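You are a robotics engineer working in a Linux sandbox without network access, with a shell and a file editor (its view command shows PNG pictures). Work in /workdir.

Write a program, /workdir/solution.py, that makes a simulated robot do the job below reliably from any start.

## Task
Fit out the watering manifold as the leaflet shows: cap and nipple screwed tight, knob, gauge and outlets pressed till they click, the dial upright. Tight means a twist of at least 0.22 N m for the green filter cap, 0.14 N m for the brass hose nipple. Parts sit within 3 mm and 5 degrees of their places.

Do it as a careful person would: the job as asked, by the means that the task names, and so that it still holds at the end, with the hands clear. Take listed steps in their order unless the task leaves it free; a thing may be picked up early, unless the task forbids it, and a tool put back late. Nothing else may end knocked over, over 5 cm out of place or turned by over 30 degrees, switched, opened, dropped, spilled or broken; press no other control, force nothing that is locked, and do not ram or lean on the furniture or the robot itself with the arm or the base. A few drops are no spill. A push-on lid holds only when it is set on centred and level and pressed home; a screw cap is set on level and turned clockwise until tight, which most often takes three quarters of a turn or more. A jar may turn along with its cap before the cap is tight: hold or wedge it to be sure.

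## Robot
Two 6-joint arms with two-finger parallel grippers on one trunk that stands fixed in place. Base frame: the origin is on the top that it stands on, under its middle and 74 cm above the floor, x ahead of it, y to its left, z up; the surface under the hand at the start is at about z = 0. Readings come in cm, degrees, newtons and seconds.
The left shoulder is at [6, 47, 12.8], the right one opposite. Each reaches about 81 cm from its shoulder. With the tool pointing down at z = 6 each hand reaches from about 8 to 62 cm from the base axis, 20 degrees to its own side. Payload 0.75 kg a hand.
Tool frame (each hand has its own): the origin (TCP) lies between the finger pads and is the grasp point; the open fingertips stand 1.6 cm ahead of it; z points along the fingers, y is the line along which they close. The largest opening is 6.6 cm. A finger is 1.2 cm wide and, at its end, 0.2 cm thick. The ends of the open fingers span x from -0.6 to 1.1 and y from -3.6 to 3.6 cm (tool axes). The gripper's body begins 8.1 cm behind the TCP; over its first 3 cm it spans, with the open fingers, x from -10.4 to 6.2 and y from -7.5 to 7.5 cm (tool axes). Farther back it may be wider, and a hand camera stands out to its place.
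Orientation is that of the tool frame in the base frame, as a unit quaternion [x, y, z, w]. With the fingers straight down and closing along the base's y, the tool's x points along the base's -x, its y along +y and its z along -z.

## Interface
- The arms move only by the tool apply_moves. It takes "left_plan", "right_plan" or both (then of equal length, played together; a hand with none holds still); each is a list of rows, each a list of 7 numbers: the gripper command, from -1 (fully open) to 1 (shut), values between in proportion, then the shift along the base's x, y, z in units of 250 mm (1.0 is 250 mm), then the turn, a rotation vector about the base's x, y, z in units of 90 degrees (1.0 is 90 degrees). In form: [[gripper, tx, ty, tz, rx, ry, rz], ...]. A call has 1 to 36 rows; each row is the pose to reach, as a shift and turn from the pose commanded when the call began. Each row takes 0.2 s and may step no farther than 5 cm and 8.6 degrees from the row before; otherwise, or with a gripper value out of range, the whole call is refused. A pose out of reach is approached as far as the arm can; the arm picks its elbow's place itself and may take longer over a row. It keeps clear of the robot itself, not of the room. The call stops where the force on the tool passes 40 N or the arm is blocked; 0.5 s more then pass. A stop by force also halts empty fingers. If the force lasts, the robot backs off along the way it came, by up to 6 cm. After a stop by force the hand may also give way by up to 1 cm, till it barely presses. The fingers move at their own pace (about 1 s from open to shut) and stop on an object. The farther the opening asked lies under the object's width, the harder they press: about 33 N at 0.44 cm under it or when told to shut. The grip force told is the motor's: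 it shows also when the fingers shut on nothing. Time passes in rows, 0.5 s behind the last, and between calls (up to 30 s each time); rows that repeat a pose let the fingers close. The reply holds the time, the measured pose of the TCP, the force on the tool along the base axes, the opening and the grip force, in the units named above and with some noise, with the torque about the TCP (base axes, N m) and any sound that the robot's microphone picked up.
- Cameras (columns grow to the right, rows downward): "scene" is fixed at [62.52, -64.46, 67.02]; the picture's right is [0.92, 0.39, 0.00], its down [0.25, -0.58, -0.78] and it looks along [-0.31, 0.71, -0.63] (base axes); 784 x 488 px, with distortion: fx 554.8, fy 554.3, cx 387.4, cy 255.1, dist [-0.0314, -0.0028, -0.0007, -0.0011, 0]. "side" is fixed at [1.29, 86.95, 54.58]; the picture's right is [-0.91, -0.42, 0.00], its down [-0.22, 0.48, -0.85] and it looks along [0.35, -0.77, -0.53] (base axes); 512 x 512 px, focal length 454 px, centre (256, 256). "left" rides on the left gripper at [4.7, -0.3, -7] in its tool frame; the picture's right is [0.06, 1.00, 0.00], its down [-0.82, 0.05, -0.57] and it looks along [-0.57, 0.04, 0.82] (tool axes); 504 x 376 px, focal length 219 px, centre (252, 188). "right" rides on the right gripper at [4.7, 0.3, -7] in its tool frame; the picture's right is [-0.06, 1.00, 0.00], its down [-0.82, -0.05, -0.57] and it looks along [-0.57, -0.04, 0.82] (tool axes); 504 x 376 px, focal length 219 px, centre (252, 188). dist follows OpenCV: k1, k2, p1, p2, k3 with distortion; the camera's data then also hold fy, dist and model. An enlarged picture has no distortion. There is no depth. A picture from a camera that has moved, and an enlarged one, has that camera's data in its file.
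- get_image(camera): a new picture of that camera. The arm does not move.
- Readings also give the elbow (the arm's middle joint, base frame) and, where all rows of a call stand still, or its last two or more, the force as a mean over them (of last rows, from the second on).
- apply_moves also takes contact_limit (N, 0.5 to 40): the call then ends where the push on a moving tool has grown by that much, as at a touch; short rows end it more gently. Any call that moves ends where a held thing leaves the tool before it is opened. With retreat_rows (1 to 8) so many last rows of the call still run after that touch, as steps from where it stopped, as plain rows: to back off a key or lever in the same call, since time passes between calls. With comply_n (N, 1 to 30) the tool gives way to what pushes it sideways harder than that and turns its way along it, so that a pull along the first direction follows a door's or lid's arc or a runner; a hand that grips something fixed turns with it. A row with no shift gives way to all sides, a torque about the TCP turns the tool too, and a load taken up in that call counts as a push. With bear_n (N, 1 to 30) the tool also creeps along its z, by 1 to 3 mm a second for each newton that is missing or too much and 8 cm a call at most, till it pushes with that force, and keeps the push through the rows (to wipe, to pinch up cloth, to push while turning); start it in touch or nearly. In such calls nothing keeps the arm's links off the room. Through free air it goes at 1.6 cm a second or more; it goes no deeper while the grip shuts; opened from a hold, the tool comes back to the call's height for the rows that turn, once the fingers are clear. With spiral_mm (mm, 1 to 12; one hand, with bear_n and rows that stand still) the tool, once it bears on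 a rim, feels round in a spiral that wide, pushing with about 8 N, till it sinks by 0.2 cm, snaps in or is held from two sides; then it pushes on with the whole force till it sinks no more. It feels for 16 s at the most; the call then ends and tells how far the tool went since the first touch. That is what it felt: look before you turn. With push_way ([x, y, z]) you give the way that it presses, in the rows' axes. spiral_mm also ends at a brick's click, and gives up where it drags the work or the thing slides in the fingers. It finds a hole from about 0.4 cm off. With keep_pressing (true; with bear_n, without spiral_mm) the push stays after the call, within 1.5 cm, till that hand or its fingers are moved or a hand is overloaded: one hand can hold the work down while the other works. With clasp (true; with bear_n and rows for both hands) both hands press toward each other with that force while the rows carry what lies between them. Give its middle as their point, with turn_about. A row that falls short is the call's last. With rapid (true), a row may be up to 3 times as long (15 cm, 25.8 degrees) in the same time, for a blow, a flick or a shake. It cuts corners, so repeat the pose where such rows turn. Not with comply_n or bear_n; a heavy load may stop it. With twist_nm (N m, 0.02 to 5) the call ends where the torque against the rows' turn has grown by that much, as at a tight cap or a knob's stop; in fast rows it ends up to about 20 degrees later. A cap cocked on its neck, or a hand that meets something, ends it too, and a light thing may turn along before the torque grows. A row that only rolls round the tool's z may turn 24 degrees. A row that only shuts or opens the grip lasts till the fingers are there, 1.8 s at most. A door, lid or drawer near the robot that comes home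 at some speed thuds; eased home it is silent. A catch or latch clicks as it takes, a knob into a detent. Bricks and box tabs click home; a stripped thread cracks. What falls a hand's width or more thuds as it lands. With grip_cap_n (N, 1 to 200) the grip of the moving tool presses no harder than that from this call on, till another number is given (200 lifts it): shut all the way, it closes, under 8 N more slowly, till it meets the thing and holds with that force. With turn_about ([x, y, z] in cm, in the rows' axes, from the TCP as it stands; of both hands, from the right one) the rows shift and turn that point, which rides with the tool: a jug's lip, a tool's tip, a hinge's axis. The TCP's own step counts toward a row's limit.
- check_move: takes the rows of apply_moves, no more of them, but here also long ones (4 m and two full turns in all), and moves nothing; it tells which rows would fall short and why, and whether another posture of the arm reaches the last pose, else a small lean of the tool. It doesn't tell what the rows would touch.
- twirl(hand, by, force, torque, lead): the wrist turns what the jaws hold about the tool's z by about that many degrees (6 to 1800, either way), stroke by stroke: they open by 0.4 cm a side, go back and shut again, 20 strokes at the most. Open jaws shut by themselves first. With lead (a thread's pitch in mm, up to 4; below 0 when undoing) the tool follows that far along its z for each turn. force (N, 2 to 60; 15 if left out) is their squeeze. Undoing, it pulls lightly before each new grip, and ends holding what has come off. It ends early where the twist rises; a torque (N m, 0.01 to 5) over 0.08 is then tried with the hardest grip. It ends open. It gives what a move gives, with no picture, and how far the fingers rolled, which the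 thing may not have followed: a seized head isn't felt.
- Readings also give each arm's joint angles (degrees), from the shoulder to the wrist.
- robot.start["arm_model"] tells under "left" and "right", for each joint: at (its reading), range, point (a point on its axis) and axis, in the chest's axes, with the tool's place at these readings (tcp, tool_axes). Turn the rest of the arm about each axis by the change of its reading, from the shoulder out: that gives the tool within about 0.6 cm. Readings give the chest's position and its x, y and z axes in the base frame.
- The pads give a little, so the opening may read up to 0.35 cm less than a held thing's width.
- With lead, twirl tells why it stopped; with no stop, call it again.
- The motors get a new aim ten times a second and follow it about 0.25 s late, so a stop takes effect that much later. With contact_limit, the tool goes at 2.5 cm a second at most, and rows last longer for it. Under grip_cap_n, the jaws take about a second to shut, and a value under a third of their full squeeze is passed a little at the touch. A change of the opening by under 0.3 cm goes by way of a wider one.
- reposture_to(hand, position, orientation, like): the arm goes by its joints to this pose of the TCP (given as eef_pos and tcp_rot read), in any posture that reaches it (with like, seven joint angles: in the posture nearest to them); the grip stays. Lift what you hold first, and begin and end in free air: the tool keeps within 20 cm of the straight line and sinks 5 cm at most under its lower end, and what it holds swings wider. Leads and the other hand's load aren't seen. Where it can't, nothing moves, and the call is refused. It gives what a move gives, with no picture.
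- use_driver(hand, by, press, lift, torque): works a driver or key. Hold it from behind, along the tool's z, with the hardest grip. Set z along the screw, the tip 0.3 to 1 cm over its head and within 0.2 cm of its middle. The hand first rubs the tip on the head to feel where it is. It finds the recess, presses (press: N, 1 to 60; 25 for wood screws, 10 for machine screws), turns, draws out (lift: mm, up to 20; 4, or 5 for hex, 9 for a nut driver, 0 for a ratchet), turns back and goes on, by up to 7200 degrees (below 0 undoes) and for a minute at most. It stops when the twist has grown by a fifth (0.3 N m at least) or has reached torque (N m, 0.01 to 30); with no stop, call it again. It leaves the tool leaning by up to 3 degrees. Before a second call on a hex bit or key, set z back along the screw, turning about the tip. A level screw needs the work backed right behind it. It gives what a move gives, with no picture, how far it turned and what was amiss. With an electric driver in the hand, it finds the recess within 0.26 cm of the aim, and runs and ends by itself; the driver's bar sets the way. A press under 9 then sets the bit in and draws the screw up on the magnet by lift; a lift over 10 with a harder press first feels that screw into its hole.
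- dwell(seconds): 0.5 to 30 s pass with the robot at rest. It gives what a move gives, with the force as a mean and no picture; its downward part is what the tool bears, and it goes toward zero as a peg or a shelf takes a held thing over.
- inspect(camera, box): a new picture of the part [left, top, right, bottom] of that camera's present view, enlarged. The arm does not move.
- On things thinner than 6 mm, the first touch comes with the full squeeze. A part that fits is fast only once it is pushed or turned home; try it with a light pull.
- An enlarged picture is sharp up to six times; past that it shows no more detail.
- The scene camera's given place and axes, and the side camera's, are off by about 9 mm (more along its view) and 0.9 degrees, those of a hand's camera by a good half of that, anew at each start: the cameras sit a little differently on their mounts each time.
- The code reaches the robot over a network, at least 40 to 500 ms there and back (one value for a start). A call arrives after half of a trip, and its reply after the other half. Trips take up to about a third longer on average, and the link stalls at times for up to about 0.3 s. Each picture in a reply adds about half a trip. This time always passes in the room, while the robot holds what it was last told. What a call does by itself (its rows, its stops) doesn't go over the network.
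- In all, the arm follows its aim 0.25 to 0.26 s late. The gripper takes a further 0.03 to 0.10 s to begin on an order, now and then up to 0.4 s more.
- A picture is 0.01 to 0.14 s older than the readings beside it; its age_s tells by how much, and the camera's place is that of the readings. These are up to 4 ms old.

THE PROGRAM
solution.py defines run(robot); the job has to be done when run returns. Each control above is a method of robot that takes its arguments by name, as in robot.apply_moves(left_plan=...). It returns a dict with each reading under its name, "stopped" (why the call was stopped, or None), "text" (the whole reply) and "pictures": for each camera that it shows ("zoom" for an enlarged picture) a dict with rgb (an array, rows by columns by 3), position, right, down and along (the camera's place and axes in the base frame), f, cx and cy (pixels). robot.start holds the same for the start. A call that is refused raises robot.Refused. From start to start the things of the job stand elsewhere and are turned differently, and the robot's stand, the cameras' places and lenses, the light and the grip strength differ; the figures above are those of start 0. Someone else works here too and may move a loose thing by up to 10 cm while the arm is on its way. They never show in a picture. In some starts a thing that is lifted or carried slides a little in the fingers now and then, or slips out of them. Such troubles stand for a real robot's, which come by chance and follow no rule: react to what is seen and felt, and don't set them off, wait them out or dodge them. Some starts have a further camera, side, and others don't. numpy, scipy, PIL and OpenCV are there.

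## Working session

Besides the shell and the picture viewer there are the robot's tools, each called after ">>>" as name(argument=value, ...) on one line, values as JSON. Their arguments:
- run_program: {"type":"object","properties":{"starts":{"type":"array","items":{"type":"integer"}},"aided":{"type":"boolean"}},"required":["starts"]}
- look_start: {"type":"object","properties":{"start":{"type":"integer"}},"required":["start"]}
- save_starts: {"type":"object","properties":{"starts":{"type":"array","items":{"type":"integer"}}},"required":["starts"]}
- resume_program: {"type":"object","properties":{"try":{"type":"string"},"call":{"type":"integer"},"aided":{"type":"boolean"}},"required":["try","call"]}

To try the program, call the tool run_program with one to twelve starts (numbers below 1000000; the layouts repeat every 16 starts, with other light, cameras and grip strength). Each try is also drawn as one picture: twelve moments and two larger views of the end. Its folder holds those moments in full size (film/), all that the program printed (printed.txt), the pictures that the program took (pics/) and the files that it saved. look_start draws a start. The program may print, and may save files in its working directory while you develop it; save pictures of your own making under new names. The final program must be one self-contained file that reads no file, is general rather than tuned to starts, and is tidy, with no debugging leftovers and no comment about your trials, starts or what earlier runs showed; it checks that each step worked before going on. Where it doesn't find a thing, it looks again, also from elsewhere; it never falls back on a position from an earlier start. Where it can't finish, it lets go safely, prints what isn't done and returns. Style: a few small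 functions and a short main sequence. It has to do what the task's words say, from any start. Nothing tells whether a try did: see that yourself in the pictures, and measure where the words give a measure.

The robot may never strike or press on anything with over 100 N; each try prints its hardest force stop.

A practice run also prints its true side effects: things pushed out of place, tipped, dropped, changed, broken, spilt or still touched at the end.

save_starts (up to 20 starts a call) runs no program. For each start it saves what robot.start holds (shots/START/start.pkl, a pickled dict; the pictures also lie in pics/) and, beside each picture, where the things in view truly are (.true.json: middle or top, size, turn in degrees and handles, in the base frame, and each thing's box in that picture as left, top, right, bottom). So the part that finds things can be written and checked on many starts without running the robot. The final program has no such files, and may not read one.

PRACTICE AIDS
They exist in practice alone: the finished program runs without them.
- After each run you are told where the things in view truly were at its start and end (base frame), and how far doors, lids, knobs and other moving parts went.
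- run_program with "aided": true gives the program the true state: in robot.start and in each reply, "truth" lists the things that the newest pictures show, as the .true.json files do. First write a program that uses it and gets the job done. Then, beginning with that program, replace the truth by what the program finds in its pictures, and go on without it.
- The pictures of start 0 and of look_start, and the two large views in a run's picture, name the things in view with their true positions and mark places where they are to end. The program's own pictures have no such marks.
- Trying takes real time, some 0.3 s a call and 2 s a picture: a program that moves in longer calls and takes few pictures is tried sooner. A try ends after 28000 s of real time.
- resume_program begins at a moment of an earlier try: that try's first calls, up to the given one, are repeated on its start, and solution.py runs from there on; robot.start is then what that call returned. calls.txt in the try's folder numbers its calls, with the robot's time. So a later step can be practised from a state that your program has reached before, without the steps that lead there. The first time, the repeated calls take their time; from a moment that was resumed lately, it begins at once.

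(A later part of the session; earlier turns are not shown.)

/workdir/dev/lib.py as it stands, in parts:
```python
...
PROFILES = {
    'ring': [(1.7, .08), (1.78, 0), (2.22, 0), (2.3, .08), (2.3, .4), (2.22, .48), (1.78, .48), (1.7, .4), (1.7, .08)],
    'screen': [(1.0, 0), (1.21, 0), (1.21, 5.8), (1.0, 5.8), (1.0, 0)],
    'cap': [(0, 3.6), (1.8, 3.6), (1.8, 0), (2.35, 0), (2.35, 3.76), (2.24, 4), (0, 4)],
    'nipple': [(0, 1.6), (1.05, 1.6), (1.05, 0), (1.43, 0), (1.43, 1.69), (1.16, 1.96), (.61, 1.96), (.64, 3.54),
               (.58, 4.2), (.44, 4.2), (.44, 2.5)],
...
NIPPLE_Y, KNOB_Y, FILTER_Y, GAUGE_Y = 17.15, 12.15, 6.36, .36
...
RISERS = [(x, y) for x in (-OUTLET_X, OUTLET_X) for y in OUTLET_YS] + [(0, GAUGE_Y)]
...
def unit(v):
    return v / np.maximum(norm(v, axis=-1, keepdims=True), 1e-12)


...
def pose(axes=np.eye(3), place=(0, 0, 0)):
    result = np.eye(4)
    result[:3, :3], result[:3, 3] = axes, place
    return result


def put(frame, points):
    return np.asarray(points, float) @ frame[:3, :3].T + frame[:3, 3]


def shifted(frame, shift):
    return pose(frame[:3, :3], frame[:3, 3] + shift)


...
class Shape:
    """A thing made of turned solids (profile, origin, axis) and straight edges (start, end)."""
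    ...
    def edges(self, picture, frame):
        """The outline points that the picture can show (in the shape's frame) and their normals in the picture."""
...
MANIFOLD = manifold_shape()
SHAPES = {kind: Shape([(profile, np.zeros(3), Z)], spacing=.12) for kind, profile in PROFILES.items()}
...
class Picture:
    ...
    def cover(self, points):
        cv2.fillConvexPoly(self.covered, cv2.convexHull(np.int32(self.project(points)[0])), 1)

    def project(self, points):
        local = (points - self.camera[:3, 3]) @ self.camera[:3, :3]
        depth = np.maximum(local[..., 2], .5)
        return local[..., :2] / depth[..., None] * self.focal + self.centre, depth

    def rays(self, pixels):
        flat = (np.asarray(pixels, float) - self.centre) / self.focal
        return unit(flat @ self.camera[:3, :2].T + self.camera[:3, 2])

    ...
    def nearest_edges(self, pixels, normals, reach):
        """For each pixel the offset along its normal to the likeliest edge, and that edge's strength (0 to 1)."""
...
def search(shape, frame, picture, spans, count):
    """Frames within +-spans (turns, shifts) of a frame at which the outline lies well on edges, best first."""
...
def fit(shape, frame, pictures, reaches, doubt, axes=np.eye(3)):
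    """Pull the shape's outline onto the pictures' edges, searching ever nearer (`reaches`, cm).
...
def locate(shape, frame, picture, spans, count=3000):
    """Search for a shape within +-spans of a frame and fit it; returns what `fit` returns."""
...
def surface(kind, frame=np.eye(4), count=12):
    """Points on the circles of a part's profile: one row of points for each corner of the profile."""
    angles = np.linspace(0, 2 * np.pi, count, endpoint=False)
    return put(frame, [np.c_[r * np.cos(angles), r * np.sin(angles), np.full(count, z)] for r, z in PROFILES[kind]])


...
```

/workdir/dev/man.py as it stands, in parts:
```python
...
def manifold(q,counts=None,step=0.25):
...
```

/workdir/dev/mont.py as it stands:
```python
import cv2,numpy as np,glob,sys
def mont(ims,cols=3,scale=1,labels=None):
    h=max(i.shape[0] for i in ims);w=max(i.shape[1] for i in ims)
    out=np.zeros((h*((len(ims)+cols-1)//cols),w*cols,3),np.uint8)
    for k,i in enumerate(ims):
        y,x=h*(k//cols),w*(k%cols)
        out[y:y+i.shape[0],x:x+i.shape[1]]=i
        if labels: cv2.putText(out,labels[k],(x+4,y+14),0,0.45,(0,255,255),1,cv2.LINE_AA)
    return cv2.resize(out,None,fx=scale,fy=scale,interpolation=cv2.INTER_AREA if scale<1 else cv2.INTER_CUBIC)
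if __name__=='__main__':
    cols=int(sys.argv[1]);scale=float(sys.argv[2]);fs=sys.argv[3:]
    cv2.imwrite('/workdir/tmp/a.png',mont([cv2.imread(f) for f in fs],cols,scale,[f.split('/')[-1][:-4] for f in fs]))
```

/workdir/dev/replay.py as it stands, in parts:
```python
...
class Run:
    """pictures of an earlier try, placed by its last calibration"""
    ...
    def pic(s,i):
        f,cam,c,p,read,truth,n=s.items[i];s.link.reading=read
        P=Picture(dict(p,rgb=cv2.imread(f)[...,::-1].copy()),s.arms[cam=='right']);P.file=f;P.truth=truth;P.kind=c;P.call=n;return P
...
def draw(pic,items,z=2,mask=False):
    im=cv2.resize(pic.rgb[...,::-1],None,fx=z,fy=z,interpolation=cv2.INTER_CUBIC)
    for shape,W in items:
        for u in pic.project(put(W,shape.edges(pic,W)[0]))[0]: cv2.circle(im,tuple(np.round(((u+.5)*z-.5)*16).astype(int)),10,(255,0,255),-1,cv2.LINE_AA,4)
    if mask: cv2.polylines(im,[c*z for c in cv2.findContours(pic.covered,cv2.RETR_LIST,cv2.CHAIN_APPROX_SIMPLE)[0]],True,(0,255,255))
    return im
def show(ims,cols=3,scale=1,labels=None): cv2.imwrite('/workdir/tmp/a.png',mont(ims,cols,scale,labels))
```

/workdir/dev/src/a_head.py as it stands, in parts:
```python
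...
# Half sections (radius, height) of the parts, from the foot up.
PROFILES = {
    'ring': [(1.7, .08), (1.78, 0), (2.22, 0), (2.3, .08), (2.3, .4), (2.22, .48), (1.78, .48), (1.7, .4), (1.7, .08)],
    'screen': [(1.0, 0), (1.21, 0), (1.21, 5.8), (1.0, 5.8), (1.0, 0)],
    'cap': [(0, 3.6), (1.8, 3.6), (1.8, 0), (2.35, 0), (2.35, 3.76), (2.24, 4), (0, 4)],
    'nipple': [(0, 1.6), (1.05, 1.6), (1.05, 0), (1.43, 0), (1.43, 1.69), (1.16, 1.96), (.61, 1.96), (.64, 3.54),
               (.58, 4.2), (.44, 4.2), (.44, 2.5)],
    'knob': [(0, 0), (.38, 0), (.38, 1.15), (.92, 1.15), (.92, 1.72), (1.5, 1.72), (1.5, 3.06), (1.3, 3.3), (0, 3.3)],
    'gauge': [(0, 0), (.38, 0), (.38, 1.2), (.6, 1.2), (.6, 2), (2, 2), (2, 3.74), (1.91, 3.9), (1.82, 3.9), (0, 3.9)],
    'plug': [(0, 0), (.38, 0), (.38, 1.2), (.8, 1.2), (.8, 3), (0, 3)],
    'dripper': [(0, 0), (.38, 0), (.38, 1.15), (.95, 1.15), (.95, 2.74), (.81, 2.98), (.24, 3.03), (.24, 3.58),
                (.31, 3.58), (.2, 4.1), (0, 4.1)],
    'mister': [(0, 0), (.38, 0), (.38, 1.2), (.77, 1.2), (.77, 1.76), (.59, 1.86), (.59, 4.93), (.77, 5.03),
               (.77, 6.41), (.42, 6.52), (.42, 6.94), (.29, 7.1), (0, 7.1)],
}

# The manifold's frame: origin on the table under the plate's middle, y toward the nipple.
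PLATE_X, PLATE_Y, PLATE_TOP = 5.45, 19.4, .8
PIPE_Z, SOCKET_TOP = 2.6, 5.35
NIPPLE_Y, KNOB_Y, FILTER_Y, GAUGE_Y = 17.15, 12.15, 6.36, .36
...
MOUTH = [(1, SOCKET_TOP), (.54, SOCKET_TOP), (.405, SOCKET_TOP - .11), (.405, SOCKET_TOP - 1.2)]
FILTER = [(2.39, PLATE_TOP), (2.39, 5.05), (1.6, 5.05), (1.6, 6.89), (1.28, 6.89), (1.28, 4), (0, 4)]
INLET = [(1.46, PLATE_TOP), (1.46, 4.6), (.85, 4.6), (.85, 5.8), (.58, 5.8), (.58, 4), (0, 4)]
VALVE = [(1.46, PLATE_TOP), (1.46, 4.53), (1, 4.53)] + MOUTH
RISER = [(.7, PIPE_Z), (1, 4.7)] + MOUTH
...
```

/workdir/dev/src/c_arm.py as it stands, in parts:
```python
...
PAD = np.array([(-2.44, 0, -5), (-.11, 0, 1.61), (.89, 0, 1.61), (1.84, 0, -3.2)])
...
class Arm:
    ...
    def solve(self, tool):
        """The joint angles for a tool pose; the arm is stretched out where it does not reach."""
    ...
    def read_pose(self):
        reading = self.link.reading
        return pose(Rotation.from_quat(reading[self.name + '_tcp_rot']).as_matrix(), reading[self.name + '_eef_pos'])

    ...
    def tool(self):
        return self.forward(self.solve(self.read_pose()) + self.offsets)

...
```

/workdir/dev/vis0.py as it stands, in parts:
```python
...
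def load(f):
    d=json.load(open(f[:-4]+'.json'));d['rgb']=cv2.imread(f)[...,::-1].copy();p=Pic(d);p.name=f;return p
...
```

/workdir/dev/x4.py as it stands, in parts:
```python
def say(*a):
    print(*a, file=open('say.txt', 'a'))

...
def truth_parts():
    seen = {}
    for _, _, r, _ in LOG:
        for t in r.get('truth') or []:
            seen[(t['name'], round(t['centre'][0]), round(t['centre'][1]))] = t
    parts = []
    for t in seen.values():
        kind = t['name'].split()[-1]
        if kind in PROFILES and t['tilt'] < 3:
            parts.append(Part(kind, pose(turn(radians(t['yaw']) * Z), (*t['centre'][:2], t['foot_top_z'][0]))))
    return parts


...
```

View /workdir/tmp/a.png

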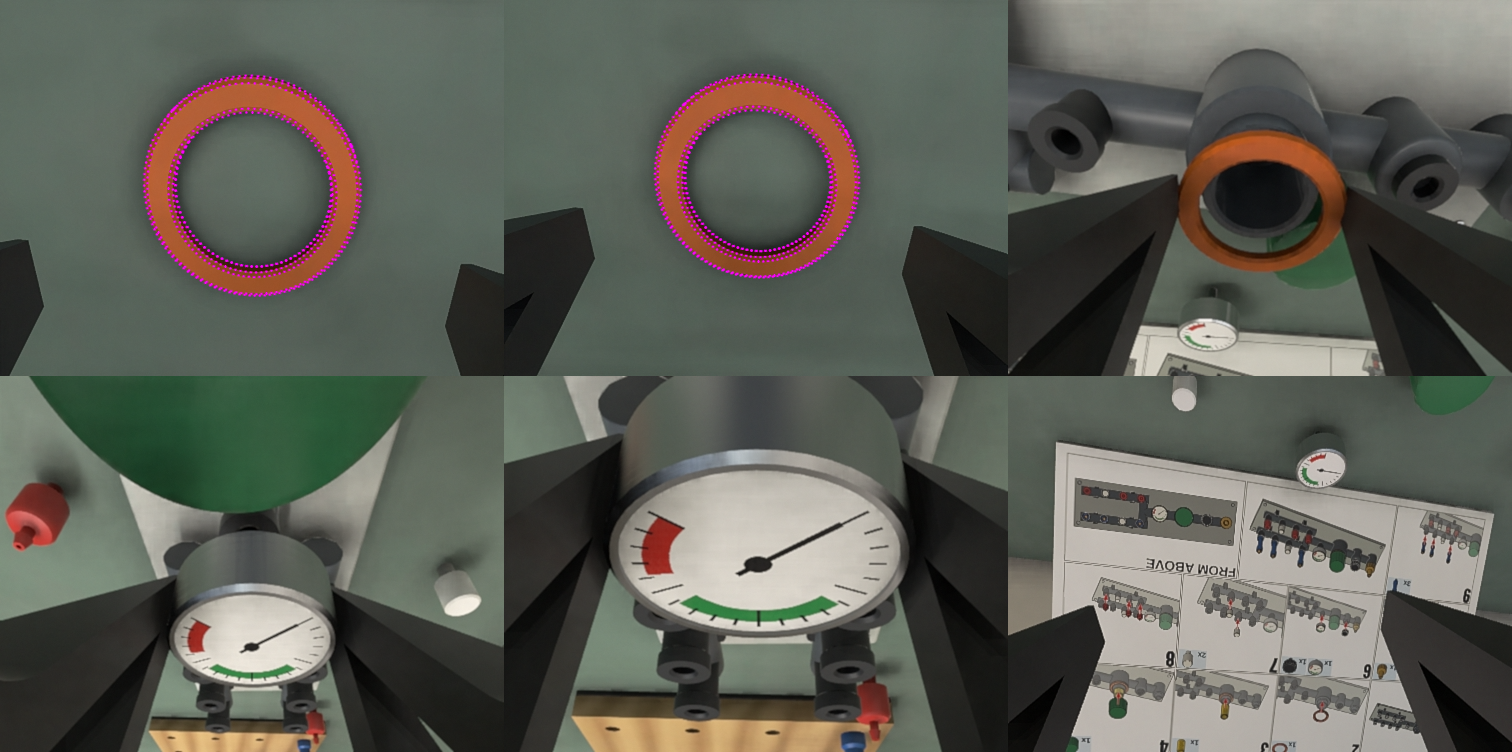

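```bash
cd /workdir/dev; cat > u6.py <<'E'
from replay import *
import re,collections
out=collections.defaultdict(list); data=[]
for s in (3,6,7,8,9,12):
    R=Run(f'011_start{s}'); txt=open(R.d+'/say.txt').read()
    for m in re.finditer(r'== (\w+) (\w+) .* call (\d+).*\n.*\nmeasure .*T\[([-\d.]+), ([-\d.]+)\] tilt (\d+) .* z\[([-\d.]+)',txt):
        kind,call=m[1],int(m[3]); T=np.array([float(m[4]),float(m[5]),float(m[7])])
        if int(m[6])>1: continue
        idx=[i for i,t in enumerate(R.items) if t[6]>=call][:2]; ps=[R.pic(i) for i in idx]
        Ws=[locate(SHAPES[kind],pose(place=T),p,(.003,.003,.003,2,2,.4)) for p in ps]
        if min(w[1] for w in Ws)<.55: continue
        c=[p.camera[:3,3] for p in ps]; f=[w[0][:3,3] for w in Ws]
        A=np.c_[(f[0]-c[0])-(f[1]-c[1])]; sc=np.linalg.lstsq(A,c[1]-c[0],rcond=None)[0][0]
        out[kind].append((sc,f[1][2]-T[2],(c[1]+sc*(f[1]-c[1]))[2]-T[2],norm(T[:2]-ps[0].arm.shoulder[:2]),Ws[1][1]))
        data.append((s,kind,idx,Ws[1][0]))
for k,v in out.items():
    v=np.array(v); print(k,len(v),'scale',np.median(v[:,0]).round(3),v[:,0].std().round(3),'zerr',np.median(v[:,1]).round(2),v[:,1].std().round(2),'tri z',np.median(v[:,2]).round(2),v[:,2].std().round(2),'share',v[:,4].mean().round(2))
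print(np.array(out['ring']))
a=np.vstack([v for k,v in out.items() if k in('plug','dripper','mister')]); print(a[a[:,3].argsort()][:,[3,1]].T)
pickle.dump(data,open('../tmp/closeups.pkl','wb'))
E
python3 u6.py
```

```text
ring 6 scale 1.05 0.017 zerr 0.53 0.12 tri z 0.07 0.21 share 0.98
screen 6 scale 1.004 0.015 zerr -0.03 0.21 tri z 0.0 0.38 share 0.78
cap 5 scale 0.985 0.003 zerr -0.16 0.14 tri z 0.07 0.19 share 0.81
gauge 6 scale 0.998 0.019 zerr 0.1 0.29 tri z 0.14 0.37 share 0.89
plug 11 scale 0.998 0.013 zerr -0.02 0.12 tri z 0.02 0.23 share 0.96
dripper 17 scale 0.998 0.011 zerr -0.02 0.15 tri z -0.03 0.2 share 0.88
mister 18 scale 1.033 0.032 zerr 0.33 0.18 tri z -0.22 0.62 share 0.78
nipple 4 scale 1.006 0.014 zerr 0.11 0.04 tri z 0.03 0.25 share 0.7
knob 4 scale 0.999 0.005 zerr 0.07 0.09 tri z 0.05 0.15 share 0.65
[[ 1.05  0.52 -0.1  19.94  0.99]
 [ 1.08  0.39 -0.38 38.75  0.96]
 [ 1.04  0.77  0.25 14.99  0.99]
 [ 1.04  0.54  0.11 34.62  0.98]
 [ 1.06  0.63  0.03 16.14  0.98]
 [ 1.03  0.53  0.21 26.46  0.98]]
[[16.02 18.38 21.45 24.14 28.78 31.51 31.69 31.73 32.11 32.42 33.88 34.2  34.49 34.86 35.17 35.27 36.98 37.06 37.23 37.36 37.75 38.56 39.05 39.66 40.14 40.55 41.71 42.19 42.29 42.91 43.06 44.5
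  45.14 45.42 45.8  47.13 47.22 47.53 50.23 52.37 52.63 53.03 54.37 55.92 57.56 61.56]
 [-0.19 -0.03 -0.04 -0.05  0.18 -0.13  0.05  0.08  0.33  0.58  0.    0.29 -0.02 -0.05  0.38  0.37  0.13  0.43 -0.01  0.22  0.57  0.11  0.63  0.09  0.33  0.45  0.1  -0.04 -0.28  0.27  0.4  -0.06
   0.1   0.05 -0.   -0.03  0.06 -0.04 -0.2   0.    0.1  -0.01  0.24 -0.47 -0.33 -0.02]]
```

```bash
cd /workdir/dev; cat > u7.py <<'E'
from replay import *
data=pickle.load(open('../tmp/closeups.pkl','rb')); ims=[]
for kind,s in (('knob',8),('nipple',9),('cap',12),('mister',8),('gauge',8),('screen',8)):
    d=[d for d in data if d[0]==s and d[1]==kind][0]; R=Run(f'011_start{s}'); p=R.pic(d[2][1])
    c=p.project(put(d[3],(0,0,max(PROFILES[kind],key=lambda v:v[1])[1]/2)))[0].astype(int)
    im=draw(p,[(SHAPES[kind],d[3])],2)
    ims.append(cv2.getRectSubPix(im,(500,500),(float(2*c[0]),float(2*c[1]))))
show(ims,3,1)
E
python3 u7.py
```

```text
(no output)
```

View /workdir/tmp/a.png

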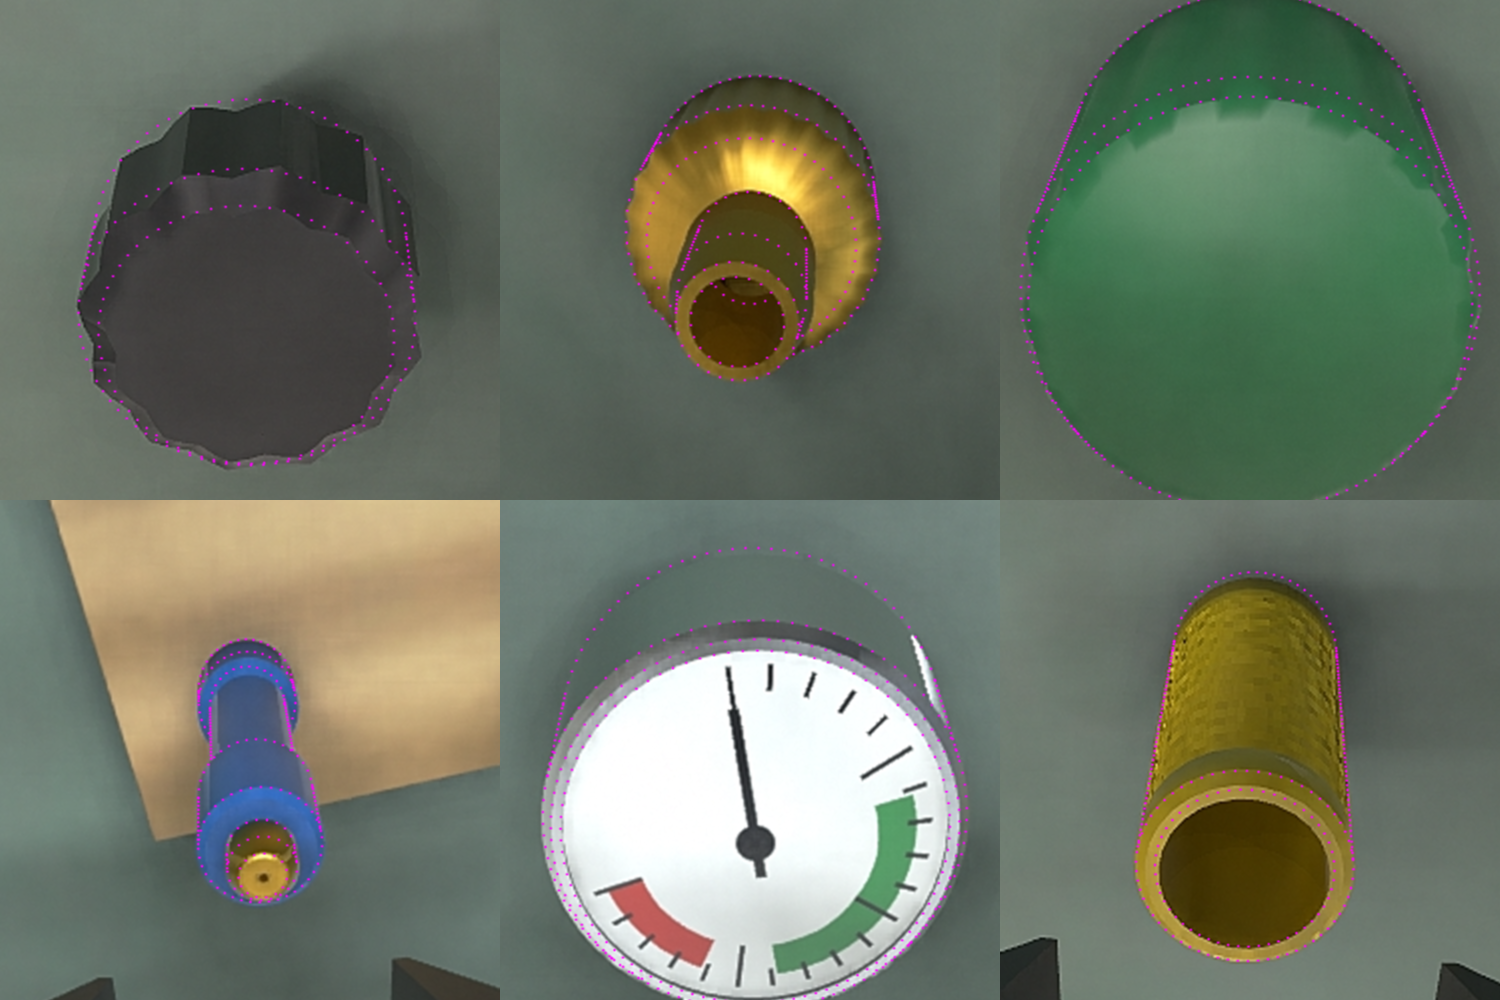

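```bash
cd /workdir; python3 - <<'E'
import re
for s in (3,6,7,8,9,12):
    for b in open(f'runs/011_start{s}/say.txt').read().split('\n== ')[1:]:
        L=b.split('\n'); kind=L[0].split()[0]
        if kind in('ring','cap','nipple'): continue
        o=[]
        for l in L:
            m=re.match(r'(\d+|spiral) \[(.*?)\].*F\[(.*?)\].* w[\d.]+ (\[.*?\]) .*tilt (\d+).*z\[([-\d.]+)',l)
            if m: o.append(f"{m[1]}:{m[6]}/{m[5]}({float(m[3].split(',')[2]):.0f}){'*' if 'snap' in m[4] else ''}{'' if m[4] in ('[]',chr(91)+chr(39)+'heard: snap'+chr(39)+']') else m[4][:70]}"); last=m[2]
        g=[l for l in L if l.startswith('grip')]
        print(s,kind[:4],L[0].split()[1][0],re.sub(r'\s+',' ',L[0].split('[')[1].split(']')[0]).split()[-1],' '.join(o) or ('NONE '+' '.join(l[:40] for l in L if l.startswith(('measure','grip','TROU')))),np_ if (np_:=(' '.join('%.1f'%(10*float(v)) for v in last.split()[:2]) if o else '')) else '')
E
```

```text
3 scre l 10. 4:4.3/1(3) 4:3.1/1(6) 0.2 -0.4
3 knob l 10. NONE TROUBLE the arm did not arrive 
3 gaug l 10. 4:4.8/0(3) 8:4.2/0(9)* 1.2 -0.5
3 plug r 10. NONE measure plug 0.11 [ 2.59  0.62 -0.09] T[ 
3 plug r 10. 4:5.1/1(4) 8:4.2/0(10)* 1.6 -0.8
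3 drip r 10. 4:4.7/0(4) 8:4.2/0(10)* 0.5 0.1
3 drip r 10. 4:4.9/1(4) 8:4.2/0(10)* 0.5 -0.8
3 drip r 0. 4:5.0/1(4) 8:4.2/1(11)* 0.3 0.0
3 mist r 10. 4:4.6/1(4) 8:4.2/0(10)* 0.4 -0.0
3 mist r 10. 4:4.7/1(4) 8:4.2/0(11)* 0.7 -0.2
3 mist r 10. 4:5.2/2(7) spiral:4.2/2(8)*['the right tool went since the first touch: [0.01, -0.07, -0.08]', 'h 0.3 -0.6
6 scre r 20. 4:4.0/1(2) 4:3.4/1(3) -0.1 0.4
6 knob l 10. 4:4.8/2(4) 8:4.2/0(10)* -0.7 -1.9
6 gaug l 20. 4:5.1/1(4) 8:4.2/1(7)* -2.1 -3.1
6 plug r 10. 4:4.6/1(3) 8:4.3/0(10) 12:4.3/0(15) 17:4.3/0(18) 24:4.3/0(25) 1.2 0.6
6 plug r 10. 4:4.8/0(4) 8:4.2/0(10) 12:4.2/0(15) 17:4.2/0(19) 24:4.2/1(26) 1.7 0.8
6 drip r 10. 4:4.6/0(4) 8:4.2/0(10) 12:4.2/0(14) 17:4.2/0(18) 24:4.2/0(25)* 0.9 1.4
6 drip r 10. 4:4.8/1(4) 8:4.3/1(10) 12:4.3/0(15) 17:4.3/0(19) 24:4.3/0(25) -0.2 1.8
6 drip r 10. 4:4.9/1(4) 8:4.2/1(11)* 1.0 1.5
6 mist r 10. 4:5.4/2(6) spiral:4.2/2(8)*['the right tool went since the first touch: [-0.32, -0.34, -1.28]', ' -1.0 -1.1
6 mist r 10. 4:4.6/1(4) 8:4.2/1(11)* -1.3 -0.3
6 mist r 10. 4:4.7/1(4) 8:4.2/0(10)* 0.6 0.3
7 scre l 10. 4:4.4/1(3) 4:3.4/1(8) 1.0 0.3
7 knob l 10. NONE TROUBLE the left arm was stopped: stoppe 
7 gaug l 10. 4:4.7/1(1)['stops so far: 1, the hardest at 40 N'] 8:4.2/0(7)*['heard: snap', 'stops so far: 1, the hardest at 40 N'] 2.7 -0.9
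7 plug r 10. 4:4.6/0(3)['stops so far: 1, the hardest at 40 N'] 8:4.2/0(11)*['heard: snap', 'stops so far: 1, the hardest at 40 N'] 1.3 -0.1
7 plug r 10. 4:4.7/0(3)['stops so far: 1, the hardest at 40 N'] 8:4.2/0(11)*['heard: snap', 'stops so far: 1, the hardest at 40 N'] 1.0 0.1
7 drip r 10. 4:4.3/0(3)['stops so far: 1, the hardest at 40 N'] 8:4.2/0(11)*['heard: snap', 'stops so far: 1, the hardest at 40 N'] 0.6 -0.1
7 drip r 10. 4:4.7/0(4)['stops so far: 1, the hardest at 40 N'] 8:4.2/0(11)*['heard: snap', 'stops so far: 1, the hardest at 40 N'] 0.3 -0.5
7 mist r 10. 4:5.2/1(6)['stops so far: 1, the hardest at 40 N'] spiral:4.2/0(7)*['the right tool went since the first touch: [0.01, -0.1, -0.95]', 'he 0.1 0.5
7 mist r 10. 4:5.4/1(8)['stops so far: 1, the hardest at 40 N'] spiral:4.2/1(8)*['the right tool went since the first touch: [-0.43, -0.13, -1.21]', ' -1.9 -0.1
7 mist r 10. 4:5.4/0(8)['stops so far: 1, the hardest at 40 N'] spiral:5.3/2(9)['the right tool went since the first touch: [-0.1, -0.26, -0.19]', 's 8:5.3/2(11)['stops so far: 1, the hardest at 40 N'] 12:5.4/0(14)['stops so far: 1, the hardest at 40 N'] 17:5.3/3(18)['stops so far: 1, the hardest at 40 N'] 24:5.2/9(23)['stops so far: 1, the hardest at 40 N'] 8.9 12.8
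8 scre l 10. 4:5.0/2(2) 4:3.5/2(3) 1.4 -0.6
8 knob l 10. 4:4.4/1(3) 8:4.2/0(11)* -0.5 -0.2
8 gaug r 10. 4:4.8/0(3) 8:4.2/0(9)* 1.4 0.6
8 plug r 10. 4:4.7/1(3) 8:4.2/0(10)* 1.6 0.0
8 plug r 0. 4:4.8/2(3) 8:4.2/1(10)* 0.8 -0.2
8 drip r 10. 4:4.4/1(3) 8:4.2/0(10)* 0.8 0.2
8 drip r 0. 4:4.5/0(3) 8:4.2/0(10)* -0.4 0.4
8 drip r 0. 4:4.8/1(3) 8:4.4/0(11) 12:4.4/0(14) 17:4.4/0(19) 24:4.4/1(26) 0.5 0.1
8 mist r 10. 4:4.6/0(3) 8:4.2/0(10)* -0.1 0.3
8 mist r 10. 4:5.4/1(8) spiral:4.2/0(8)*['the right tool went since the first touch: [-0.39, -0.22, -1.26]', ' -1.3 0.3
8 mist r 10. 4:4.4/1(3) 8:4.2/0(11)* -0.2 -0.4
9 scre l 10. 4:4.6/0(3) 4:3.3/0(4) 0.0 -0.2
9 knob l 10. 4:4.9/2(3) 8:4.2/0(10)* 1.8 -0.8
9 gaug l 10. NONE measure gauge 0.89 [ 0.1  -0.01  0.11] T measure gauge 0.88 [-0.02  0.01  0.13] T grip 0.0 21.8 T[54.6, 30.0] tilt 0 yaw 1 
9 plug r 10. 4:4.6/0(4)['stops so far: 1, the hardest at 54 N'] 8:4.2/0(10)*['heard: snap', 'stops so far: 1, the hardest at 54 N'] 1.3 -0.0
9 plug r 10. 4:4.8/1(4)['stops so far: 1, the hardest at 54 N'] 8:4.2/1(10)*['heard: snap', 'stops so far: 1, the hardest at 54 N'] 1.4 -0.3
9 drip r 10. 4:4.5/1(3)['stops so far: 1, the hardest at 54 N'] 8:4.2/0(11)*['heard: snap', 'stops so far: 1, the hardest at 54 N'] 0.8 -0.1
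9 drip r 10. 4:4.4/1(3)['stops so far: 1, the hardest at 54 N'] 8:4.2/0(11)['stops so far: 1, the hardest at 54 N'] 12:4.2/0(14)['stops so far: 1, the hardest at 54 N'] 17:4.2/0(18)['stops so far: 1, the hardest at 54 N'] 24:4.2/1(26)['stops so far: 1, the hardest at 54 N'] 0.2 0.6
9 drip r 20. 4:4.9/0(4)['stops so far: 1, the hardest at 54 N'] 8:4.3/0(11)['stops so far: 1, the hardest at 54 N'] 12:4.3/0(15)['stops so far: 1, the hardest at 54 N'] 17:4.3/0(19)['stops so far: 1, the hardest at 54 N'] 24:4.3/1(25)['stops so far: 2, the hardest at 54 N', 'stopped in row 4 (right hand 1.1 1.6
9 mist r 10. 4:5.0/1(6)['stops so far: 2, the hardest at 54 N'] spiral:4.2/0(8)*['the right tool went since the first touch: [0.0, -0.05, -0.07]', 'he -0.4 0.5
9 mist r 10. 4:4.7/1(3)['stops so far: 2, the hardest at 54 N'] 8:4.2/0(10)*['heard: snap', 'stops so far: 2, the hardest at 54 N'] 0.9 0.5
9 mist r 10. 4:4.9/1(3)['stops so far: 2, the hardest at 54 N'] spiral:4.2/0(9)*['the right tool went since the first touch: [0.06, -0.02, -0.09]', 'h 0.4 1.6
12 scre l 10. 4:4.9/1(3) 4:3.4/1(3) 1.2 -0.5
12 knob l 10. 4:4.9/2(4) 8:4.2/0(10)* 0.8 -1.7
12 gaug l 10. 4:4.8/1(3) 8:4.2/0(9)* 1.1 -1.6
12 plug r 0. 4:4.5/1(3) 8:4.2/1(10)* 0.4 0.1
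12 plug r 10. 4:4.7/0(3) 8:4.2/0(11) 12:4.2/0(15) 17:4.2/0(19) 24:4.2/0(26) 1.0 0.2
12 drip r 10. 4:4.2/0(4)* -0.2 0.1
12 drip r 10. 4:4.5/0(3) 8:4.2/0(11) 12:4.2/0(14) 17:4.2/1(18) 24:4.2/1(26) 0.2 0.6
12 drip r 20. 4:4.8/0(4) 8:4.2/0(10)* 0.4 0.9
12 mist r 10. 4:4.3/1(2) 8:4.2/0(9)* -0.8 1.3
12 mist r 10. 4:4.3/1(4) 8:4.2/1(11)* -0.8 0.3
12 mist r 10. 4:4.6/1(4) 8:4.2/1(11)* -0.8 -1.0
```

```bash
cd /workdir/dev; cat > u8.py <<'E'
from replay import *
import re
for s in (6,8,9,12):
    R=Run(f'011_start{s}'); txt=open(R.d+'/say.txt').read(); o=[]
    for m in re.finditer(r'== (plug|dripper) (\w+) .* call (\d+)',txt):
        arm=R.arms[m[2]=='right']; n=int(m[3])
        while 'bear_n' not in R.L[n][1]: n+=1
        snap=False; zs=[]
        while 'bear_n' in R.L[n][1]:
            R.link.reading=R.L[n][2]; zs.append(put(arm.tool,PAD)[:,2].min()-R.cal.manifold[2,3]); snap|=bool(R.L[n][2].get('heard')); n+=1
        o.append(f"{m[1][:4]} {'SNAP' if snap else 'no'} {np.array(zs[1:] or zs)}")
    print(s,' | '.join(o))
E
python3 u8.py; awk '/== mister/{c++} c==3' ../runs/011_start7/say.txt | cut -c1-330 | sed "s/'stops so far: 1, the hardest at 40 N'//"; grep -A6 "== gauge" ../runs/011_start9/say.txt | cut -c1-300
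```

```text
6 plug no [5.41 5.41 5.4  5.39] | plug no [5.44 5.44 5.43 5.43] | drip SNAP [5.44 5.44 5.44 5.42] | drip no [5.45 5.45 5.44 5.43] | drip SNAP [5.43]
8 plug SNAP [5.6] | plug SNAP [5.42] | drip SNAP [5.44] | drip SNAP [5.46] | drip no [5.43 5.43 5.43 5.43]
9 plug SNAP [5.43] | plug SNAP [5.42] | drip SNAP [5.45] | drip no [5.35 5.35 5.35 5.33] | drip no [5.39 5.39 5.38 5.38]
12 plug SNAP [5.51] | plug no [5.38 5.38 5.38 5.38] | drip SNAP [5.47] | drip no [5.37 5.37 5.37 5.36] | drip SNAP [5.43]
== mister right 0.4 [ 0. 10.] call 301 492.7
check ['stopped', 'text', 'every row is in reach', 'truth', 'pictures'] every row is in reach
measure mister 0.79 [-1.25 -0.92  0.38] T[42.6, -33.4] tilt 0 yaw -96.0 z[0.6, 7.7]
measure mister 0.75 [-0.1  -0.    0.18] T[42.6, -33.4] tilt 0 yaw -96.0 z[0.6, 7.7]
settle 2 [ 0.07 -0.01  0.08] 0.08
grip 1.45 32.8 T[42.6, -33.4] tilt 0 yaw -96.0 z[0.6, 7.7]
settle 1 [0.35 0.16 1.73]
held 0.68 [-0.27 -0.24  0.05] [0.   0.03 0.1 ] man 0.59 [-0.1  -0.04  0.02] w 1.45 T[40.0, -17.5] tilt 2 yaw -32.0 z[7.3, 14.5]
settle 2 [-0.07 -0.02 -0.02]
held 0.7 [-0.11  0.19  0.02] [ 0.04  0.01 -0.03] man 0.68 [-0.09 -0.04  0.05] w 1.45 T[39.5, -17.6] tilt 1 yaw -32.0 z[5.8, 12.9]
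settle 1 [ 0.05  0.01 -0.12]
4 [0.18 0.18 1.27] t520 F[0.84, 0.43, 7.56] M[0.05, 0.0, -0.01] w1.45 [] T[39.7, -17.5] tilt 0 yaw -33.0 z[5.4, 12.5]
spiral [ 0.11 -0.08  1.06] t538 F[0.01, 0.28, 9.0] M[0.13, -0.06, -0.07] w1.45 ['the right tool went since the first touch: [-0.1, -0.26, -0.19]', ] T[39.7, -17.7] tilt 2 yaw -36.0 z[5.3, 12.5]
8 [0.19 0.03 1.07] t540 F[-4.81, -4.98, 11.16] M[-0.18, 0.22, 0.04] w1.45 [] T[39.7, -17.6] tilt 2 yaw -36.0 z[5.3, 12.5]
12 [0.32 0.25 1.06] t542 F[-2.72, -2.56, 13.89] M[-0.34, 0.4, 0.0] w1.45 [] T[39.8, -17.4] tilt 0 yaw -36.0 z[5.4, 12.5]
17 [0.58 0.67 1.03] t544 F[-0.3, -0.13, 17.78] M[-0.34, 0.38, 0.07] w1.45 [] T[39.9, -17.2] tilt 3 yaw -37.0 z[5.3, 12.5]
24 [0.89 1.28 0.87] t545 F[0.9, 1.95, 23.41] M[-0.26, 0.32, 0.03] w1.45 [] T[40.1, -16.9] tilt 9 yaw -38.0 z[5.2, 12.6]
t549 F[0.4, 0.2, -5.5] M[0.24, -0.15, -0.04] w2.36 []
measure mister 0.32 [ 0.21 -0.16 -0.52] T[39.5, -13.6] tilt 0 yaw -93.0 z[4.2, 11.3]
== gauge left 0.4 [ 0. 10.] call 257 450.1
check ['stopped', 'text', 'every row is in reach', 'truth', 'pictures'] every row is in reach
measure gauge 0.89 [ 0.1  -0.01  0.11] T[54.6, 30.0] tilt 0 yaw 17.0 z[0.0, 3.9]
measure gauge 0.88 [-0.02  0.01  0.13] T[54.6, 30.0] tilt 0 yaw 17.0 z[0.0, 3.9]
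settle 3 [ 0.42 -0.08  1.97] 1.96
grip 0.0 21.8 T[54.6, 30.0] tilt 0 yaw 17.0 z[0.0, 3.9]
```

```bash
cd /workdir/dev; cat > u9.py <<'E'
from replay import *
import re,collections
SEAT={'screen':3.0,'knob':4.2,'gauge':4.2,'plug':4.2,'dripper':4.2,'mister':4.2}
inst=collections.defaultdict(list)
data=pickle.load(open('../tmp/closeups.pkl','rb'))
for s in (3,6,7,8,9,12):
    R=Run(f'011_start{s}'); txt=open(R.d+'/say.txt').read()
    for d in data:
        if d[0]==s:
            ps=[R.pic(i) for i in d[2]]; t=min((t for t in ps[1].truth if t['name'].endswith(d[1])),key=lambda t:norm(np.array(t['centre'][:2])-d[3][:2,3]))
            inst[d[1]].append([ps,d[3].copy(),np.r_[d[3][:2,3],t['foot_top_z'][0]],np.array([2,2,.15])])
    calls=[int(c) for c in re.findall(r'call (\d+)',txt)]+[10**5]
    for b,nxt in zip(txt.split('\n== ')[1:],calls[1:]):
        kind=b.split()[0]
        if kind in SEAT and ('snap' in b or kind=='screen'):
            p=R.pic([i for i,t in enumerate(R.items) if t[6]<nxt][-1]); c=p.covered.copy()
            ts=[t for t in p.truth if t['name'].split()[-1] in PROFILES]
            foot=[(t['name'].split()[-1],np.r_[t['centre'][:2],t['foot_top_z'][0]]) for t in ts]
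            at=np.array([(0,FILTER_Y),(0,KNOB_Y)]+RISERS); mid=p.rays(np.array([252,188.]))
            cand=put(R.cal.manifold,np.c_[at,np.full(len(at),SEAT[kind]+max(v[1] for v in PROFILES[kind])/2)])
            k=norm(p.project(cand)[0]-[252,188],axis=1).argmin()
            for kk,f in foot: p.cover(surface(kk,pose(place=f+R.cal.manifold[:3,3]*[1,1,1]-np.r_[np.round((R.cal.manifold[:2,3]-[1.5,-.9])/5)*5+[1.5,-.9],0])).reshape(-1,3))
            M,sh,H=fit(MANIFOLD,R.cal.manifold,[p],(.3,.2,.1,.05),(.005,)*3+(.2,)*3); p.covered=c
            if sh>.6:
                f=put(M,(*at[k],SEAT[kind])); inst[kind].append([[p],pose(M[:3,:3],f),f,np.array([.04,.04,.05])])
for kind,I in inst.items():
    P=np.array(PROFILES[kind],float)
    if kind=='ring': P[:,0]*=1.045
    ur,ir=np.unique(P[:,0],return_inverse=True); uz,iz=np.unique(P[:,1],return_inverse=True); v0=np.r_[ur,uz]; v=v0.copy(); n=len(v)
    sig=np.r_[np.where(ur==0,1e-4,.05),np.where((uz==0)|(uz==uz.max()),.01,.12)]
    for it,reach in enumerate((.15,.12,.1,.08,.06,.05,.05)):
        P=np.c_[v[ir],v[len(ur)+iz]]; S=Shape([(P,np.zeros(3),Z)],spacing=.1)
        N=n+3*len(I); H=np.zeros((N,N)); g=np.zeros(N); H[:n,:n]=np.diag(sig**-2); g[:n]=(v0-v)/sig**2; sh=[]
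        for j,(ps,W,prior,sg) in enumerate(I):
            sl=slice(n+3*j,n+3*j+3); H[sl,sl]+=np.diag(sg**-2); g[sl]+=(prior-W[:3,3])/sg**2
            for p in ps:
                pts,nr=S.edges(p,W)
                if len(pts)<20: continue
                px,dep=p.project(put(W,pts)); sc=p.focal/np.median(dep); near=max(1.5,reach*sc)
                off,st=p.nearest_edges(px,nr,near); sh.append(((abs(off)<max(.8,.025*sc))&(st>0)).mean())
                sl3=np.c_[nr*p.focal,-(nr*(px-p.centre)).sum(1)]/dep[:,None]@p.camera[:3,:3].T; loc=sl3@W[:3,:3]
                rz=np.c_[norm(pts[:,:2],axis=1),pts[:,2]]; a,b=P[:-1],P[1:]
                t=np.clip(((rz[:,None]-a)*(b-a)).sum(2)/((b-a)**2).sum(1),0,1); k=norm(rz[:,None]-a-t[...,None]*(b-a),axis=2).argmin(1); t=t[np.arange(len(k)),k]
                J=np.zeros((len(pts),N)); J[:,sl]=sl3; dr=(loc[:,:2]*unit(pts[:,:2])).sum(1); r=np.arange(len(k))
                for kk,w in((k,1-t),(k+1,t)): np.add.at(J,(r,ir[kk]),w*dr); np.add.at(J,(r,len(ur)+iz[kk]),w*loc[:,2])
                sp=near/3; w=st/(sp+off**2/sp)**2/30; H+=J.T@(J*w[:,None]); g+=J.T@(w*off)
        d=np.linalg.solve(H,g); v+=d[:n]
        for j,x in enumerate(I): x[1]=shifted(x[1],d[n+3*j:n+3*j+3])
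        if it==0: s0=np.mean(sh)
    e=np.array([x[1][:3,3]-x[2] for x in I]); seat=np.array([len(x[0])==1 for x in I])
    print(kind,len(I),seat.sum(),'share %.2f->%.2f'%(s0,np.mean(sh)),'dz table',e[~seat,2].mean().round(2),'seat',e[seat].mean(0) if seat.any() else '',e[seat].std(0) if seat.any() else '')
    print('   ',[(round(float(a),2),round(float(b),2)) for a,b in np.c_[v[ir],v[len(ur)+iz]]])
E
python3 u9.py
```

```text
ring 6 0 share 0.25->0.64 dz table -0.0 seat  
    [(1.84, 0.07), (1.89, -0.0), (2.4, -0.0), (2.42, 0.07), (2.42, 0.36), (2.4, 0.48), (1.89, 0.48), (1.84, 0.36), (1.84, 0.07)]
screen 12 6 share 0.47->0.50 dz table -0.03 seat [-0. -0. -0.] [0.   0.01 0.  ]
    [(0.98, 0.0), (1.22, 0.0), (1.22, 5.8), (0.98, 5.8), (0.98, 0.0)]
cap 5 0 share 0.50->0.58 dz table -0.04 seat  
    [(0.0, 3.6), (1.8, 3.6), (1.8, -0.0), (2.32, -0.0), (2.32, 3.71), (2.21, 4.0), (0.0, 4.0)]
gauge 11 5 share 0.57->0.76 dz table 0.03 seat [-0.01  0.01 -0.02] [0.02 0.01 0.01]
    [(-0.0, 0.0), (0.38, 0.0), (0.38, 1.2), (0.6, 1.2), (0.6, 2.18), (2.0, 2.18), (2.0, 3.77), (1.91, 3.9), (1.81, 3.9), (-0.0, 3.9)]
plug 19 8 share 0.73->0.83 dz table -0.02 seat [-0.01 -0.   -0.01] [0. 0. 0.]
    [(0.0, 0.0), (0.36, 0.0), (0.36, 1.26), (0.8, 1.26), (0.8, 3.0), (0.0, 3.0)]
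dripper 29 12 share 0.67->0.78 dz table -0.0 seat [ 0. -0. -0.] [0.01 0.01 0.  ]
    [(0.0, 0.0), (0.37, 0.0), (0.37, 1.17), (0.95, 1.17), (0.95, 2.75), (0.81, 3.01), (0.24, 3.06), (0.24, 3.52), (0.31, 3.52), (0.2, 4.1), (0.0, 4.1)]
mister 34 16 share 0.43->0.74 dz table 0.0 seat [-0.01  0.   -0.  ] [0.01 0.01 0.01]
    [(0.0, -0.0), (0.38, -0.0), (0.38, 1.2), (0.8, 1.2), (0.8, 1.92), (0.62, 2.01), (0.62, 4.93), (0.8, 4.97), (0.8, 6.35), (0.43, 6.47), (0.43, 6.83), (0.31, 7.1), (0.0, 7.1)]
nipple 4 0 share 0.47->0.60 dz table 0.01 seat  
    [(0.0, 1.6), (1.05, 1.6), (1.05, -0.0), (1.43, -0.0), (1.43, 1.72), (1.21, 1.94), (0.63, 1.94), (0.62, 3.53), (0.58, 4.2), (0.45, 4.2), (0.45, 2.49)]
knob 8 4 share 0.34->0.42 dz table -0.0 seat [0.01 0.   0.  ] [0.01 0.01 0.  ]
    [(-0.0, 0.0), (0.38, 0.0), (0.38, 1.15), (0.92, 1.15), (0.92, 1.73), (1.51, 1.73), (1.51, 3.03), (1.3, 3.3), (-0.0, 3.3)]
```

```bash
cd /workdir; python3 - <<'E'
s=open('dev/src/a_head.py').read()
a=s.index("PROFILES = {");b=s.index("# The manifold's frame")
s=s[:a]+'''PROFILES = {
    'ring': [(1.84, .08), (1.9, 0), (2.36, 0), (2.42, .08), (2.42, .38), (2.36, .48), (1.9, .48), (1.84, .38), (1.84, .08)],
    'screen': [(.98, 0), (1.22, 0), (1.22, 5.8), (.98, 5.8), (.98, 0)],
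    'cap': [(0, 3.6), (1.8, 3.6), (1.8, 0), (2.32, 0), (2.32, 3.71), (2.21, 4), (0, 4)],
    'nipple': [(0, 1.6), (1.05, 1.6), (1.05, 0), (1.43, 0), (1.43, 1.72), (1.21, 1.94), (.63, 1.94), (.62, 3.53),
               (.58, 4.2), (.45, 4.2), (.45, 2.5)],
    'knob': [(0, 0), (.38, 0), (.38, 1.2), (.92, 1.2), (.92, 1.73), (1.51, 1.73), (1.51, 3.03), (1.3, 3.3), (0, 3.3)],
    'gauge': [(0, 0), (.38, 0), (.38, 1.2), (.6, 1.2), (.6, 2.18), (2, 2.18), (2, 3.77), (1.91, 3.9), (1.81, 3.9), (0, 3.9)],
    'plug': [(0, 0), (.38, 0), (.38, 1.24), (.8, 1.24), (.8, 3), (0, 3)],
    'dripper': [(0, 0), (.38, 0), (.38, 1.18), (.95, 1.18), (.95, 2.75), (.81, 3.01), (.24, 3.06), (.24, 3.52),
                (.31, 3.52), (.2, 4.1), (0, 4.1)],
    'mister': [(0, 0), (.38, 0), (.38, 1.2), (.8, 1.2), (.8, 1.92), (.62, 2.01), (.62, 4.93), (.8, 4.97), (.8, 6.35),
               (.43, 6.47), (.43, 6.83), (.31, 7.1), (0, 7.1)],
}

'''+s[b:]
s=s.replace("PIPE_Z, SOCKET_TOP = 2.6, 5.35","PIPE_Z, SOCKET_TOP = 2.62, 5.4").replace("(1.6, 5.05), (1.6, 6.89), (1.28, 6.89), (1.28, 4)","(1.61, 5.05), (1.61, 6.93), (1.29, 6.93), (1.29, 4)").replace("(1.46, 4.53), (1, 4.53)","(1.46, 4.59), (1, 4.59)")
open('dev/src/a_head.py','w').write(s)
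E
for s in 3 7; do grep -A8 "== knob" runs/011_start$s/say.txt | cut -c1-250 | awk '/^$/{exit}1'; done; cd dev; cat > u10.py <<'E'
from replay import *
import re
for s,kind in ((3,'knob'),(7,'knob'),(7,'ring')):
    R=Run(f'011_start{s}'); txt=open(R.d+'/say.txt').read(); m=re.search(r'== %s (\w+) .* call (\d+)'%kind,txt); arm=R.arms[m[1]=='right']
    for n in range(int(m[2]),int(m[2])+(5 if kind=='knob' else 9)):
        name,kw,r,_=R.L[n]
        if 'left_eef_pos' in r:
            R.link.reading=r; print(s,n,name,len(kw.get(arm.name+'_plan',[])),arm.tool[:3,3],np.degrees(arm.solve(arm.read_pose())).round(),r[arm.name+'_force'],[l[:230] for l in r['text'].split('\n') if not any(k in l for k in ('left_', 'right_', 'chest', 'allow', 'truth', 'time_s')) and l.strip()])
E
python3 u10.py
```

```text
== knob left 2.3 [165.  10.] call 134 256.6
check ['stopped', 'text', 'left hand would fall short', 'truth', 'pictures'] left hand would fall short: row 7, 8, 9, 10, 11, 12, 13 (row 7: the arm is stretched; short by 0.4 cm and 8.0 degrees; another posture of the arm reaches the last pose)
TROUBLE the arm did not arrive
== knob left 0.5 [15. 10.] call 143 234.4
check ['stopped', 'text', 'every row is in reach', 'truth', 'pictures'] every row is in reach
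TROUBLE the left arm was stopped: stopped in row 2 (left hand): the force on the tool passed its limit at 40 N (the readings are from after the stop); the commanded pose is now the measured one
3 135 apply_moves 35 [33.75  1.71 14.25] [-57.  67.   4.  -7. 116.  58.] [-2.6, 2.2, -0.6] ['left hand out of reach, approached as far as the arm can: row 24 (row 24: the arm is stretched; short by 0.3 cm and 8.0 degrees)']
3 136 apply_moves 1 [33.85  1.55 13.28] [-57.  70.   2.  -7. 117.  58.] [1.4, -4.3, -2.4] []
3 137 apply_moves 11 [33.81  1.7  14.87] [-57.  66.   6.  -6. 115.  59.] [-3.9, 6.3, -0.9] ['left hand out of reach, approached as far as the arm can: row 2 (row 2: the arm is stretched; short by 0.5 cm and 0.0 degrees)']
7 144 apply_moves 5 [39.63  6.72 10.81] [-52.  53.  40.   6.  93. -52.] [-7.8, 10.6, -2.7] ['stops so far: 1, the hardest at 40 N', 'stopped in row 2 (left hand): the force on the tool passed its limit at 40 N (the readings are from after the stop); the commanded pose is now the measured one']
7 145 apply_moves 1 [39.72  6.67 10.8 ] [-52.  53.  40.   6.  93. -52.] [-2.6, 4.3, 1.2] ['stops so far: 1, the hardest at 40 N']
7 146 apply_moves 11 [39.76  6.7  15.81] [-52.  54.  28.   6. 103. -51.] [-8.2, 11.7, -3.6] ['stops so far: 1, the hardest at 40 N']
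7 64 apply_moves 0 [27.52 44.72 28.58] [ -8. -14.  93.   6. 102.  -4.] [1.0, 0.3, 0.4] []
7 66 apply_moves 11 [15.94 35.56  8.04] [ -60.  -16.  135.   13.   69. -131.] [2.0, -2.7, 0.7] ["left hand out of reach, approached as far as the arm can: row 10 (row 10: the arm would meet the robot's body; short by 0.3 cm and 1.0 degrees)"]
7 68 apply_moves 6 [15.66 34.88  6.17] [ -64.  -12.  137.   15.   65. -139.] [-0.1, -2.4, 2.0] ["left hand out of reach, approached as far as the arm can: row 4 (row 4: the arm would meet the robot's body; short by 0.7 cm and 1.0 degrees)"]
7 70 apply_moves 6 [15.75 34.79  6.04] [ -65.  -12.  137.   16.   64. -140.] [1.3, -0.5, 2.7] ["left hand out of reach, approached as far as the arm can: row 3 (row 3: the arm would meet the robot's body; short by 1.0 cm and 1.0 degrees)"]
7 71 apply_moves 6 [15.56 34.9   6.02] [ -65.  -12.  137.   16.   64. -140.] [0.6, 2.6, -1.0] ["left hand out of reach, approached as far as the arm can: row 3 (row 3: the arm would meet the robot's body; short by 1.0 cm and 1.0 degrees)"]
7 72 apply_moves 6 [15.61 34.67  5.95] [ -66.  -12.  137.   16.   64. -140.] [-0.1, -0.9, 4.0] ["left hand out of reach, approached as far as the arm can: row 4 (row 4: the arm would meet the robot's body; short by 0.8 cm and 1.0 degrees)"]
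```

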